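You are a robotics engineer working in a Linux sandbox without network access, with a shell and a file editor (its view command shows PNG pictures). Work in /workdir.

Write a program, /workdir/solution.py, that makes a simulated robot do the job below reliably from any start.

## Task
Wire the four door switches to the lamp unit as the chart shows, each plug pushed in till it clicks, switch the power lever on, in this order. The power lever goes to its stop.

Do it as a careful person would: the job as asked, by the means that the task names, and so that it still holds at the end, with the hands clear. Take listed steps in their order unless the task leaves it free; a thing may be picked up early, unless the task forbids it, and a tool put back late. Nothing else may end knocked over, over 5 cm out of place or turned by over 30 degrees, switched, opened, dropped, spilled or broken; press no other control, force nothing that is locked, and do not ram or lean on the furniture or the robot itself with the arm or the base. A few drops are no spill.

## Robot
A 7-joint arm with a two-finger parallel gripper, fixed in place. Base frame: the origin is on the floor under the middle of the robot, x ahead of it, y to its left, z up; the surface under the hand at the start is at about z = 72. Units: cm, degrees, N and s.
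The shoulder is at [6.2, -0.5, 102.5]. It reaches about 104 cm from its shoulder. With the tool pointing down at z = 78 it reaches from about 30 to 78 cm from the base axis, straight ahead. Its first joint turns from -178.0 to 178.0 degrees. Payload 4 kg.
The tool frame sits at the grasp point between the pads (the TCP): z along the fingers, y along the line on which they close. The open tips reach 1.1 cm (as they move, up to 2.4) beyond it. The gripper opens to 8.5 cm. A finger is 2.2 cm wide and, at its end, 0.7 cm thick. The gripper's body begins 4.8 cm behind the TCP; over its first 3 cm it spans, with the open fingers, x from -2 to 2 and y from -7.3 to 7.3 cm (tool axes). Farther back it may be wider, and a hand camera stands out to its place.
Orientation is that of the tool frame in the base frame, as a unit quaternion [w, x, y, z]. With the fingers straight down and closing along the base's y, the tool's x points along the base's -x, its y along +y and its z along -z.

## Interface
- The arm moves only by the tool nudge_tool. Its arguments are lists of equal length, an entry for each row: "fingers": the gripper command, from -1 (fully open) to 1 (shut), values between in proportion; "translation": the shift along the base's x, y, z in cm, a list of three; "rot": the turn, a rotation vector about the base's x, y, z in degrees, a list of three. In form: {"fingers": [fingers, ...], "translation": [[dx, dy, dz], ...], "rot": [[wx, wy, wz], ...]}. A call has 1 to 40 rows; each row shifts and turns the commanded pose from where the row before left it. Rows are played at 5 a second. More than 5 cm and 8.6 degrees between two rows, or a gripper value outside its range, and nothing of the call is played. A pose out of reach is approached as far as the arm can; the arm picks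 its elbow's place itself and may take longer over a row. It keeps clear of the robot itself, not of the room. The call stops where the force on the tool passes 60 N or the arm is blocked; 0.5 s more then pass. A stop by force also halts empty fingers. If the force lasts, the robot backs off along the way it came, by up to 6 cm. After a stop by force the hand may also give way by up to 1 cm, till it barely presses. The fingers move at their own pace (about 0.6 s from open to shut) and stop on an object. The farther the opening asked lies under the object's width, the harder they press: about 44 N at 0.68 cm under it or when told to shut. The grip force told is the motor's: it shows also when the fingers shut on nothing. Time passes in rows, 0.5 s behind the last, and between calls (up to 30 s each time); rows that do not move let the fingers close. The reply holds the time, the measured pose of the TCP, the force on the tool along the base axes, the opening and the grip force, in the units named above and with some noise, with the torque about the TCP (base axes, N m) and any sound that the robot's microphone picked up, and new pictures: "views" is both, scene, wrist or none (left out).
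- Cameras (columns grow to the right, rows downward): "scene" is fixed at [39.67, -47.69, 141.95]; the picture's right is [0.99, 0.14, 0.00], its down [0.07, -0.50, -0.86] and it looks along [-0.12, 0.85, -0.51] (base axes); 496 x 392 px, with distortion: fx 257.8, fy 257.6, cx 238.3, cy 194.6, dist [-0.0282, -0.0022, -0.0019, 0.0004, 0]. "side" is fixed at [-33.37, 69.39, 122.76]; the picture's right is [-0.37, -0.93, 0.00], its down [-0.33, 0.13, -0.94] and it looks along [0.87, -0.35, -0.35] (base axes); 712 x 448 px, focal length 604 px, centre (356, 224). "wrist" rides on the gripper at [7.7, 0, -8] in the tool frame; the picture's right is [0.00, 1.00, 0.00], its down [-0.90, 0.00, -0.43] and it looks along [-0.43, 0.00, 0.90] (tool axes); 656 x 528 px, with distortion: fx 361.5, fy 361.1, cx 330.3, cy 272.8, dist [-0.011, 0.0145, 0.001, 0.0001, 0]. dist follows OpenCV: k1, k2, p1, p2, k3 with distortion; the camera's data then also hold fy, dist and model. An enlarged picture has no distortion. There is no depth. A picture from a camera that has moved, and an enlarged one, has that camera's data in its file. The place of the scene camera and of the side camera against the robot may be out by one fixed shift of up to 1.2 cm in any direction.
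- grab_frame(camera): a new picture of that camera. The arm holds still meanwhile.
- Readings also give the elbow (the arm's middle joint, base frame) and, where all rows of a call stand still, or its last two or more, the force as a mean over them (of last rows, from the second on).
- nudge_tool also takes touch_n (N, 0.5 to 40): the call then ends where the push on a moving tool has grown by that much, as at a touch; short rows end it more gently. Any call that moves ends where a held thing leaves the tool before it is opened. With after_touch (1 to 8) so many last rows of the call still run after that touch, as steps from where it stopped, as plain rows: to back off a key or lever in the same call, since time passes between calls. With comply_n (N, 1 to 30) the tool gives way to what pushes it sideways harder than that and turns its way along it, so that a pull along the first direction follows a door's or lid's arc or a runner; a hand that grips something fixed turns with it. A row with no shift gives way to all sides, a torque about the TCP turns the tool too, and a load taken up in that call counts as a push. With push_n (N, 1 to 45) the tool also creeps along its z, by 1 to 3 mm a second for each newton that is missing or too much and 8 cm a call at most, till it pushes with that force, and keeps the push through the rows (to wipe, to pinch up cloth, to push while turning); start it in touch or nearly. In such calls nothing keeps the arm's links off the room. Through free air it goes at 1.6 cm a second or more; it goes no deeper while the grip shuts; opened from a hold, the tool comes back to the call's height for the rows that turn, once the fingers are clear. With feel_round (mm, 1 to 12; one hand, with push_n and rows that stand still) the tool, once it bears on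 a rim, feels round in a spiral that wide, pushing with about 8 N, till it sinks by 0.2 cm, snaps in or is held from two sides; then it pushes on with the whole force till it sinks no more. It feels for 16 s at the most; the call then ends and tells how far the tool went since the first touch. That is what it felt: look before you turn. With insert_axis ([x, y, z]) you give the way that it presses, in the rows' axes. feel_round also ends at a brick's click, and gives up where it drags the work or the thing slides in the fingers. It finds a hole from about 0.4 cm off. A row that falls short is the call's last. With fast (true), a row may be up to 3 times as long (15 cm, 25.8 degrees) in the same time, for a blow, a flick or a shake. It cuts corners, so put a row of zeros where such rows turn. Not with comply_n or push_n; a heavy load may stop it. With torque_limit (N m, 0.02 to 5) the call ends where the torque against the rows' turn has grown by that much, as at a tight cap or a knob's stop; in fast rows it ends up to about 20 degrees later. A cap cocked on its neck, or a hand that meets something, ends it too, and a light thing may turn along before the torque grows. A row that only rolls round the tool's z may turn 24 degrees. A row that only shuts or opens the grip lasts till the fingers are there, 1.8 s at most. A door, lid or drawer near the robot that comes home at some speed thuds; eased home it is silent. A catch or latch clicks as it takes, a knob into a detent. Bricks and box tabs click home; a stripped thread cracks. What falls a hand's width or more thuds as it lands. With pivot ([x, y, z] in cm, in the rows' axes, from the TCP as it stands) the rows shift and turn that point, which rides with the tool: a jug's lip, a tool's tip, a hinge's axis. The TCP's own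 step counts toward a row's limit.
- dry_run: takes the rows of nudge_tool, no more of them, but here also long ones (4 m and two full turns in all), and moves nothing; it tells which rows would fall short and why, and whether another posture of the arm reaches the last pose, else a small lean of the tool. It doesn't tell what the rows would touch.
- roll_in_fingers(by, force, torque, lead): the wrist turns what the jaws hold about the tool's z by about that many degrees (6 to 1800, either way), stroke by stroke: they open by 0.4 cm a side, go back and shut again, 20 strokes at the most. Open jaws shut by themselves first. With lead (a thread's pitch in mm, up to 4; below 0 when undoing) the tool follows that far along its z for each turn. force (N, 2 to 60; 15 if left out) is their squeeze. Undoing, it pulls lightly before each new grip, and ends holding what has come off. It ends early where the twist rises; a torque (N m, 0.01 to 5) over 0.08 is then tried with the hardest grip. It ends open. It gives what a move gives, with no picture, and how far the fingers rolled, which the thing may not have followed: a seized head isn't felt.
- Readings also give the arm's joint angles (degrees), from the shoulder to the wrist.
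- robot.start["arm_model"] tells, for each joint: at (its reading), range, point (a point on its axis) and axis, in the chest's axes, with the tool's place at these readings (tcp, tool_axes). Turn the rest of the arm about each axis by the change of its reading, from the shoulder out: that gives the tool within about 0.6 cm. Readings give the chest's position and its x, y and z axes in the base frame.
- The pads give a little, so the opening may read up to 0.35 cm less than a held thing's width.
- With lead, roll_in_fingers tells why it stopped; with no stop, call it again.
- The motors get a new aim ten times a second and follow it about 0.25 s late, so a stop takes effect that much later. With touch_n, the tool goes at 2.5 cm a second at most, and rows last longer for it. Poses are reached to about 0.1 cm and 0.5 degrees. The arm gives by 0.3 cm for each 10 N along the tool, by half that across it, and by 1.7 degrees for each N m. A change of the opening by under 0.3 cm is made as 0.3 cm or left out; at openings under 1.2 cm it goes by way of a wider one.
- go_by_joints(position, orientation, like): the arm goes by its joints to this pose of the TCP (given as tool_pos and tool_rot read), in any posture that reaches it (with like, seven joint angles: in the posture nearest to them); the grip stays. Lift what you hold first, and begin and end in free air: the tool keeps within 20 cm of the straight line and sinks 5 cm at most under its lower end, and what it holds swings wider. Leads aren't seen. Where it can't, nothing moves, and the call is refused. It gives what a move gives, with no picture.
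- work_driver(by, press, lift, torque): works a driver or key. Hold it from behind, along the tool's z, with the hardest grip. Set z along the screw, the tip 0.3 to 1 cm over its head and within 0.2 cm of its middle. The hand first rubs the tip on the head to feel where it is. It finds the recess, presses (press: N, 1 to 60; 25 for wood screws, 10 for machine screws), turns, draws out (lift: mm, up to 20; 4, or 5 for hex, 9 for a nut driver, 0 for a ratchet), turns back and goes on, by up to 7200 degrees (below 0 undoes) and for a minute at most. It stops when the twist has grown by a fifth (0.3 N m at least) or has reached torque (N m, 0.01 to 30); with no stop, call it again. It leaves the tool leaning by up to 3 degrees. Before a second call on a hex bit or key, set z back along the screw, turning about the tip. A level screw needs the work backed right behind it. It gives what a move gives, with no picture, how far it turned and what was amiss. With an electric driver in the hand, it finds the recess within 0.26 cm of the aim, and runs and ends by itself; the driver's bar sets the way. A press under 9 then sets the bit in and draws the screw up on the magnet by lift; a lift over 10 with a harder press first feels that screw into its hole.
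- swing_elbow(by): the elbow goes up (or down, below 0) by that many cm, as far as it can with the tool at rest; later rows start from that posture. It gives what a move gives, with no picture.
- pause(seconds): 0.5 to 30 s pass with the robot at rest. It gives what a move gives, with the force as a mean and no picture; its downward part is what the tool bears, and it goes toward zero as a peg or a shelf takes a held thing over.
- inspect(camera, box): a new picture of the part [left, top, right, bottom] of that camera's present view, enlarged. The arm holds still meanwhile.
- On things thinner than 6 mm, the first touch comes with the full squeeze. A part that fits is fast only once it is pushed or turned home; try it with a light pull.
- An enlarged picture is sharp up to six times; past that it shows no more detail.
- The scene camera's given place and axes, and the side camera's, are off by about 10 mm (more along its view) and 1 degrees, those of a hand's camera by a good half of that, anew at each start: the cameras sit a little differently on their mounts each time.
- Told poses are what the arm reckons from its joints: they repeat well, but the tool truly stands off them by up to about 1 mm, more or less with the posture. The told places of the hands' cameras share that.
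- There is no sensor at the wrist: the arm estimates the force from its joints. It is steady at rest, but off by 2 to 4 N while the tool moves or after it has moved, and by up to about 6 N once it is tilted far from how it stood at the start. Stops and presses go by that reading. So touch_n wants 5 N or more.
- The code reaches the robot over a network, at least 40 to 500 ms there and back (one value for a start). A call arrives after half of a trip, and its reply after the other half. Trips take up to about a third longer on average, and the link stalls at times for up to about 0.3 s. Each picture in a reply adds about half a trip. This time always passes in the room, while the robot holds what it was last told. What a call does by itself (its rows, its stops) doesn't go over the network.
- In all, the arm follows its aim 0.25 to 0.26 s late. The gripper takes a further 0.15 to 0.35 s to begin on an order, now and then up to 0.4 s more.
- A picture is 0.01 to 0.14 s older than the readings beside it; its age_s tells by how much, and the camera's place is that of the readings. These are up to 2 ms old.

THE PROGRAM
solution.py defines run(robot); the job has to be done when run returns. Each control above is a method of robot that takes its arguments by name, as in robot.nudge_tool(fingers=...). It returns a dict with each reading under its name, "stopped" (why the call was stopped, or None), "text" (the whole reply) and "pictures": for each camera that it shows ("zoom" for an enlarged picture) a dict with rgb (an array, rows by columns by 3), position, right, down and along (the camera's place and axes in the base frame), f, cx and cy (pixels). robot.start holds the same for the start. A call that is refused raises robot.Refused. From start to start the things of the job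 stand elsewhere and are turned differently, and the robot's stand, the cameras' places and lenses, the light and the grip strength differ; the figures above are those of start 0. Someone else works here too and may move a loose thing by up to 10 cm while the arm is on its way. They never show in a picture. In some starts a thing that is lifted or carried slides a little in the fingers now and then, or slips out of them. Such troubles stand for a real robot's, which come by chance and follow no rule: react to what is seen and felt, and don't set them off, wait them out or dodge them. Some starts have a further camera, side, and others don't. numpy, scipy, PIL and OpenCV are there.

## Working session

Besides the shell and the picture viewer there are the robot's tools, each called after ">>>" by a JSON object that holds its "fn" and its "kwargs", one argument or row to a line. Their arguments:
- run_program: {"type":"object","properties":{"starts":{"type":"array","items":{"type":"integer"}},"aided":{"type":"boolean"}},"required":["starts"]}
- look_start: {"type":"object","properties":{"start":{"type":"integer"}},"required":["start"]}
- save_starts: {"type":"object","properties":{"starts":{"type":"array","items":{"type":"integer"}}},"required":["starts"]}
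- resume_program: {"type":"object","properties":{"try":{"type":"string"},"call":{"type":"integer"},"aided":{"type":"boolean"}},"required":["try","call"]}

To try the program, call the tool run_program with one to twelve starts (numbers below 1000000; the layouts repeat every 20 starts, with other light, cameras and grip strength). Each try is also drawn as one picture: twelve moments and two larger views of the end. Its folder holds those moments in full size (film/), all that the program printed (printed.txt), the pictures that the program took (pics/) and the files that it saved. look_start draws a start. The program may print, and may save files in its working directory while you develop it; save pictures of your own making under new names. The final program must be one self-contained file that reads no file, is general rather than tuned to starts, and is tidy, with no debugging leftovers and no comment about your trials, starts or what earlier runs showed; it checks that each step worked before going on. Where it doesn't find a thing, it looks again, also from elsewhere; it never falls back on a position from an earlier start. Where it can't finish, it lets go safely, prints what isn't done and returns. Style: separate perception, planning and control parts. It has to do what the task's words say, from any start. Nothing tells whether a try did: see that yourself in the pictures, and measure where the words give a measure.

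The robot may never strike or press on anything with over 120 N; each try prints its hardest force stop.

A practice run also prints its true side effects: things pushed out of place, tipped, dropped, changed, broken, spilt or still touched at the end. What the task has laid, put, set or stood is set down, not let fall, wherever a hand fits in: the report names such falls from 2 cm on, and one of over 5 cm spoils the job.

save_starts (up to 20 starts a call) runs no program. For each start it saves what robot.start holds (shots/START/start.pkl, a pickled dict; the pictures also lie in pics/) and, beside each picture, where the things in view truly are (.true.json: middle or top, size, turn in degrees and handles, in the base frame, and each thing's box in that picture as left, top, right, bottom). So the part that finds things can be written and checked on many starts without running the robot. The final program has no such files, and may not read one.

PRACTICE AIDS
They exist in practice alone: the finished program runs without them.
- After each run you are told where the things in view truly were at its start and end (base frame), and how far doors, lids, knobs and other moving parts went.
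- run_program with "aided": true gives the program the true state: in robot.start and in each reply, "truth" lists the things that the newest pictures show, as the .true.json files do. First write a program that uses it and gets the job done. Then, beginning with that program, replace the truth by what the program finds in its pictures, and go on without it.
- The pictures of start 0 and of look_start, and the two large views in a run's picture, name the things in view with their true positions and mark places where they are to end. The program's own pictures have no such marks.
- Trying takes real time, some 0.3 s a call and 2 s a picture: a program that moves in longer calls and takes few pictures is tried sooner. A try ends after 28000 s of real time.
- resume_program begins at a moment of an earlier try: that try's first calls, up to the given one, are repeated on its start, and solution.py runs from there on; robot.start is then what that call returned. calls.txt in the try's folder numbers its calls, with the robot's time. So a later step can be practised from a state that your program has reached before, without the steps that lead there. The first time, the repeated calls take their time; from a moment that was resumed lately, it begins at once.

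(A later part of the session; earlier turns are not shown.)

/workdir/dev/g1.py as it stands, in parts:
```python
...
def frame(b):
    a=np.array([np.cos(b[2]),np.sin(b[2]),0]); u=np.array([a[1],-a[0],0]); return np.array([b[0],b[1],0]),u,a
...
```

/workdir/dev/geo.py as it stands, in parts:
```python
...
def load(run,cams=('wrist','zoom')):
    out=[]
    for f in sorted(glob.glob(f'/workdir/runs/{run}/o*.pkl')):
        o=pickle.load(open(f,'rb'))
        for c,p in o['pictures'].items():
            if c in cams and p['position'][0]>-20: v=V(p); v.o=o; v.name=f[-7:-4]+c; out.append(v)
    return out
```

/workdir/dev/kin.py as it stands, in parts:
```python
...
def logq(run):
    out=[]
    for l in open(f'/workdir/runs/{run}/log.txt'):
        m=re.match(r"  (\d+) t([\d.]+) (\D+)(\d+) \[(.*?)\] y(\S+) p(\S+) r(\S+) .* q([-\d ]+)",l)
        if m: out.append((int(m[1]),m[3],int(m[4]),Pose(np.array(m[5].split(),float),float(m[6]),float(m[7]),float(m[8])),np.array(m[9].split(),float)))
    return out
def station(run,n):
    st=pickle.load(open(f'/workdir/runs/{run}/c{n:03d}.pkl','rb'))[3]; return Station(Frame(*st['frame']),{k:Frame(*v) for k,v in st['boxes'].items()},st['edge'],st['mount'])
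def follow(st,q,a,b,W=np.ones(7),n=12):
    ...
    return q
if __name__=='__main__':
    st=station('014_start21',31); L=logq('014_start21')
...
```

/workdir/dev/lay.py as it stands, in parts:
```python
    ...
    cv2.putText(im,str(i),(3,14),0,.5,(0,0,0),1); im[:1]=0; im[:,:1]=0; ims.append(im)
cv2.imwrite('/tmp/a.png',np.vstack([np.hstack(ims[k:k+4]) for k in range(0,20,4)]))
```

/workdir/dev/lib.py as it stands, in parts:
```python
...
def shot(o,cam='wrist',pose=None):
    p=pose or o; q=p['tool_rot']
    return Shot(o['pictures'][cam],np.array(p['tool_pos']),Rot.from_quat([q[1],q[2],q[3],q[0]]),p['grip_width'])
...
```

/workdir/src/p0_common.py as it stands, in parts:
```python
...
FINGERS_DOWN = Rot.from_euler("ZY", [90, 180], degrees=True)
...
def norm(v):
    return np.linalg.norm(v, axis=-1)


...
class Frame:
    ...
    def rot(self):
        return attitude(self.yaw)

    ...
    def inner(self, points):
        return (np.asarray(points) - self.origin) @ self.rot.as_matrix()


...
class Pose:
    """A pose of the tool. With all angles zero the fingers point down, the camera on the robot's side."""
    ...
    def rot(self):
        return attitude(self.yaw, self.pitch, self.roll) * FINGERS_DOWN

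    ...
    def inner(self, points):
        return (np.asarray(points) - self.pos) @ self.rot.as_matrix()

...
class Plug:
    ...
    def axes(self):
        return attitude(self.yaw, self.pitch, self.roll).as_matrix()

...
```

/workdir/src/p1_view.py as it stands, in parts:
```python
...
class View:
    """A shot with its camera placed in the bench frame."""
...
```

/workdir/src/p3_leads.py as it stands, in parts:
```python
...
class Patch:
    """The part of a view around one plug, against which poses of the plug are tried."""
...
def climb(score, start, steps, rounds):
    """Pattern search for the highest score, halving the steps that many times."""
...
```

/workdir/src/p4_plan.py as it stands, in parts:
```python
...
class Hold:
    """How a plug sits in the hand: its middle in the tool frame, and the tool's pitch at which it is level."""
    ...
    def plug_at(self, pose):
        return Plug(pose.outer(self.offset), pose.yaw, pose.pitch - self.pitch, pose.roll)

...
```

```bash
cd /workdir; cat > dev/t8.py <<'E'
from lib import *
import re
from kin import station
def held(run):
    hold=None
    for l in open(f'/workdir/runs/{run}/log.txt'):
        m=re.match(r'> plug_in\s+(\w+)',l)
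        if m: colour=m[1]
        m=re.match(r'= pick Hold\(\[(.*?)\] p(\S+)\)',l)
        if m: hold=Hold(np.array(m[1].split(),float),float(m[2]))
        m=re.match(r'\s+(\d+) inspect',l)
        if m:
            n=int(m[1]); o,_,rd,_=pickle.load(open(f'/workdir/runs/{run}/c{n:03d}.pkl','rb')); st=station(run,n)
            sh=shot(o,'zoom',rd); yaw,roll,pitch=(st.frame.rot.inv()*sh.tool_rot*FINGERS_DOWN.inv()).as_euler('ZYX',degrees=True)
            yield n,colour,View(sh,st),Pose(st.frame.inner(sh.tool_pos),yaw,pitch,roll),hold
def fit2(view,colour,guess):
    visible = 1.0 - cv2.dilate(view.fingers, np.ones((9, 9), np.uint8))
    patch = Patch(view, colour, guess.pos, 60, visible.astype(np.float32))
    sight = (guess.pos - view.pos) / norm(guess.pos - view.pos); across = np.cross(guess.axes[:, 0], sight)
    plug=lambda v: replace(guess, pos=guess.pos + v[0] * across + v[1] * sight+v[4]*guess.axes[:,0], pitch=guess.pitch + v[2],roll=guess.roll+v[3])
    score=lambda v: patch.score(plug(v)) - 0.1 * v[1] ** 2 - 2e-4 * v[2] ** 2-1e-4*v[3]**2-v[4]**2
    v=climb(score,np.zeros(5),[.3,.3,6,6,.1],5)[0]; return v,plug(v)
if __name__=='__main__':
  ims=[]
  for run in sys.argv[1:]:
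    for n,c,view,pose,hold in held(run):
        v,p=fit2(view,c,hold.plug_at(pose)); print(n,c[0],'w',view.shot.opening,'off',hold.offset[2].round(2),v)
        if n in (40,57,86,144,229,252,268,333) and run.endswith('21'): ims.append(cv2.resize(view.rgb[...,::-1],(400,322)))
  if ims: cv2.imwrite('/tmp/a.png',np.vstack([np.hstack((ims+[ims[0]*0]*8)[k:k+3]) for k in (0,3)]))
E
cd dev; python3 t8.py 014_start21 014_start26
```

```text
38 w w 1.6 off 2.12 [ 0.   -0.17 -3.    0.38 -0.01]
40 w w 1.6 off 2.12 [0.   0.22 0.   0.   0.1 ]
55 w w 1.6 off 2.19 [-0.02  0.   -1.5   0.   -0.02]
57 w w 1.6 off 2.19 [-0.13  0.32  3.    0.    0.09]
84 w w 1.68 off 2.58 [ 0.02 -0.32 -2.62  6.    0.05]
86 w w 1.68 off 2.58 [0.   0.15 0.   5.62 0.05]
112 w w 1.68 off 2.65 [ 0.   -0.47 -3.    9.38  0.03]
114 w w 1.68 off 2.65 [ 0.06 -0.04 -0.38  6.    0.06]
141 w w 1.73 off 2.64 [ 0.04 -0.13 -1.5   6.75  0.05]
143 w w 1.73 off 2.64 [ 0.04 -0.45 -3.   11.25  0.01]
171 w w 1.73 off 2.69 [ 0.04 -0.41 -3.    9.75  0.03]
173 w w 1.73 off 2.69 [-0.02 -0.04 -1.12  5.62  0.  ]
199 w w 1.73 off 2.52 [ 0.   -0.24 -1.88  8.25  0.01]
201 w w 1.73 off 2.52 [ 0.   -0.19 -2.25  6.    0.08]
228 w w 1.63 off 2.63 [ 0.   -0.43 -3.    7.12  0.05]
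230 w w 1.63 off 2.63 [-0.07 -0.15 -1.5   6.    0.11]
250 r w 1.6 off 2.45 [ 0.    0.17 -1.5   0.    0.07]
253 r w 1.6 off 2.45 [ 0.09  0.51  1.5  -0.38  0.07]
268 r w 1.63 off 2.13 [ 0.04 -0.   -0.75 -1.5   0.05]
270 r w 1.63 off 2.13 [ 0.09  0.13  0.38 -4.12  0.14]
285 y w 1.6 off 2.19 [-0.02  0.02 -1.5   0.    0.07]
288 y w 1.6 off 2.19 [ 0.    0.02  0.   -0.38  0.11]
332 y w 1.6 off 2.51 [ 0.07  0.04 -0.38 -2.62  0.12]
334 y w 1.6 off 2.51 [ 0.09  0.28  0.   -4.5   0.12]
350 g w 1.6 off 2.03 [0.02 0.17 0.   3.38 0.08]
352 g w 1.6 off 2.03 [0.   0.02 0.   0.   0.09]
38 w w 1.61 off 2.09 [ 0.07  0.22  0.    0.75 -0.01]
40 w w 1.61 off 2.09 [ 0.   -0.15 -3.    0.   -0.05]
57 w w 1.61 off 2.1 [ 0.    0.04 -0.75  0.38  0.01]
59 w w 1.61 off 2.1 [-0.02  0.07 -0.38  0.38 -0.04]
74 r w 1.61 off 2.14 [ 0.07  0.38  1.5   1.5  -0.06]
77 r w 1.61 off 2.14 [ 0.04  0.37  0.    0.38 -0.06]
93 r w 1.61 off 2.09 [ 0.07  0.3  -0.75  0.75 -0.06]
95 r w 1.61 off 2.09 [ 0.09  0.28  0.   -3.38 -0.01]
111 y w 1.61 off 2.22 [ 0.    0.17  0.    0.   -0.03]
113 y w 1.61 off 2.22 [ 0.06  0.21 -0.75 -1.5  -0.01]
170 y w 1.61 off 2.09 [ 0.    0.22 -1.5   1.5  -0.03]
173 y w 1.61 off 2.09 [ 0.    0.36  0.    0.38 -0.01]
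205 y w 1.61 off 2.19 [ 0.02  0.21  0.38  0.75 -0.08]
207 y w 1.61 off 2.19 [ 0.02  0.17 -0.38  0.38 -0.03]
223 g w 1.61 off 2.15 [ 0.02  0.04 -1.5   2.25 -0.08]
226 g w 1.61 off 2.15 [ 0.04  0.11 -1.5  -1.5  -0.04]
247 g w 1.61 off 2.16 [ 0.   -0.06 -1.12 -3.   -0.01]
249 g w 1.61 off 2.16 [-0.04  0.11 -1.5  -2.62 -0.06]
```

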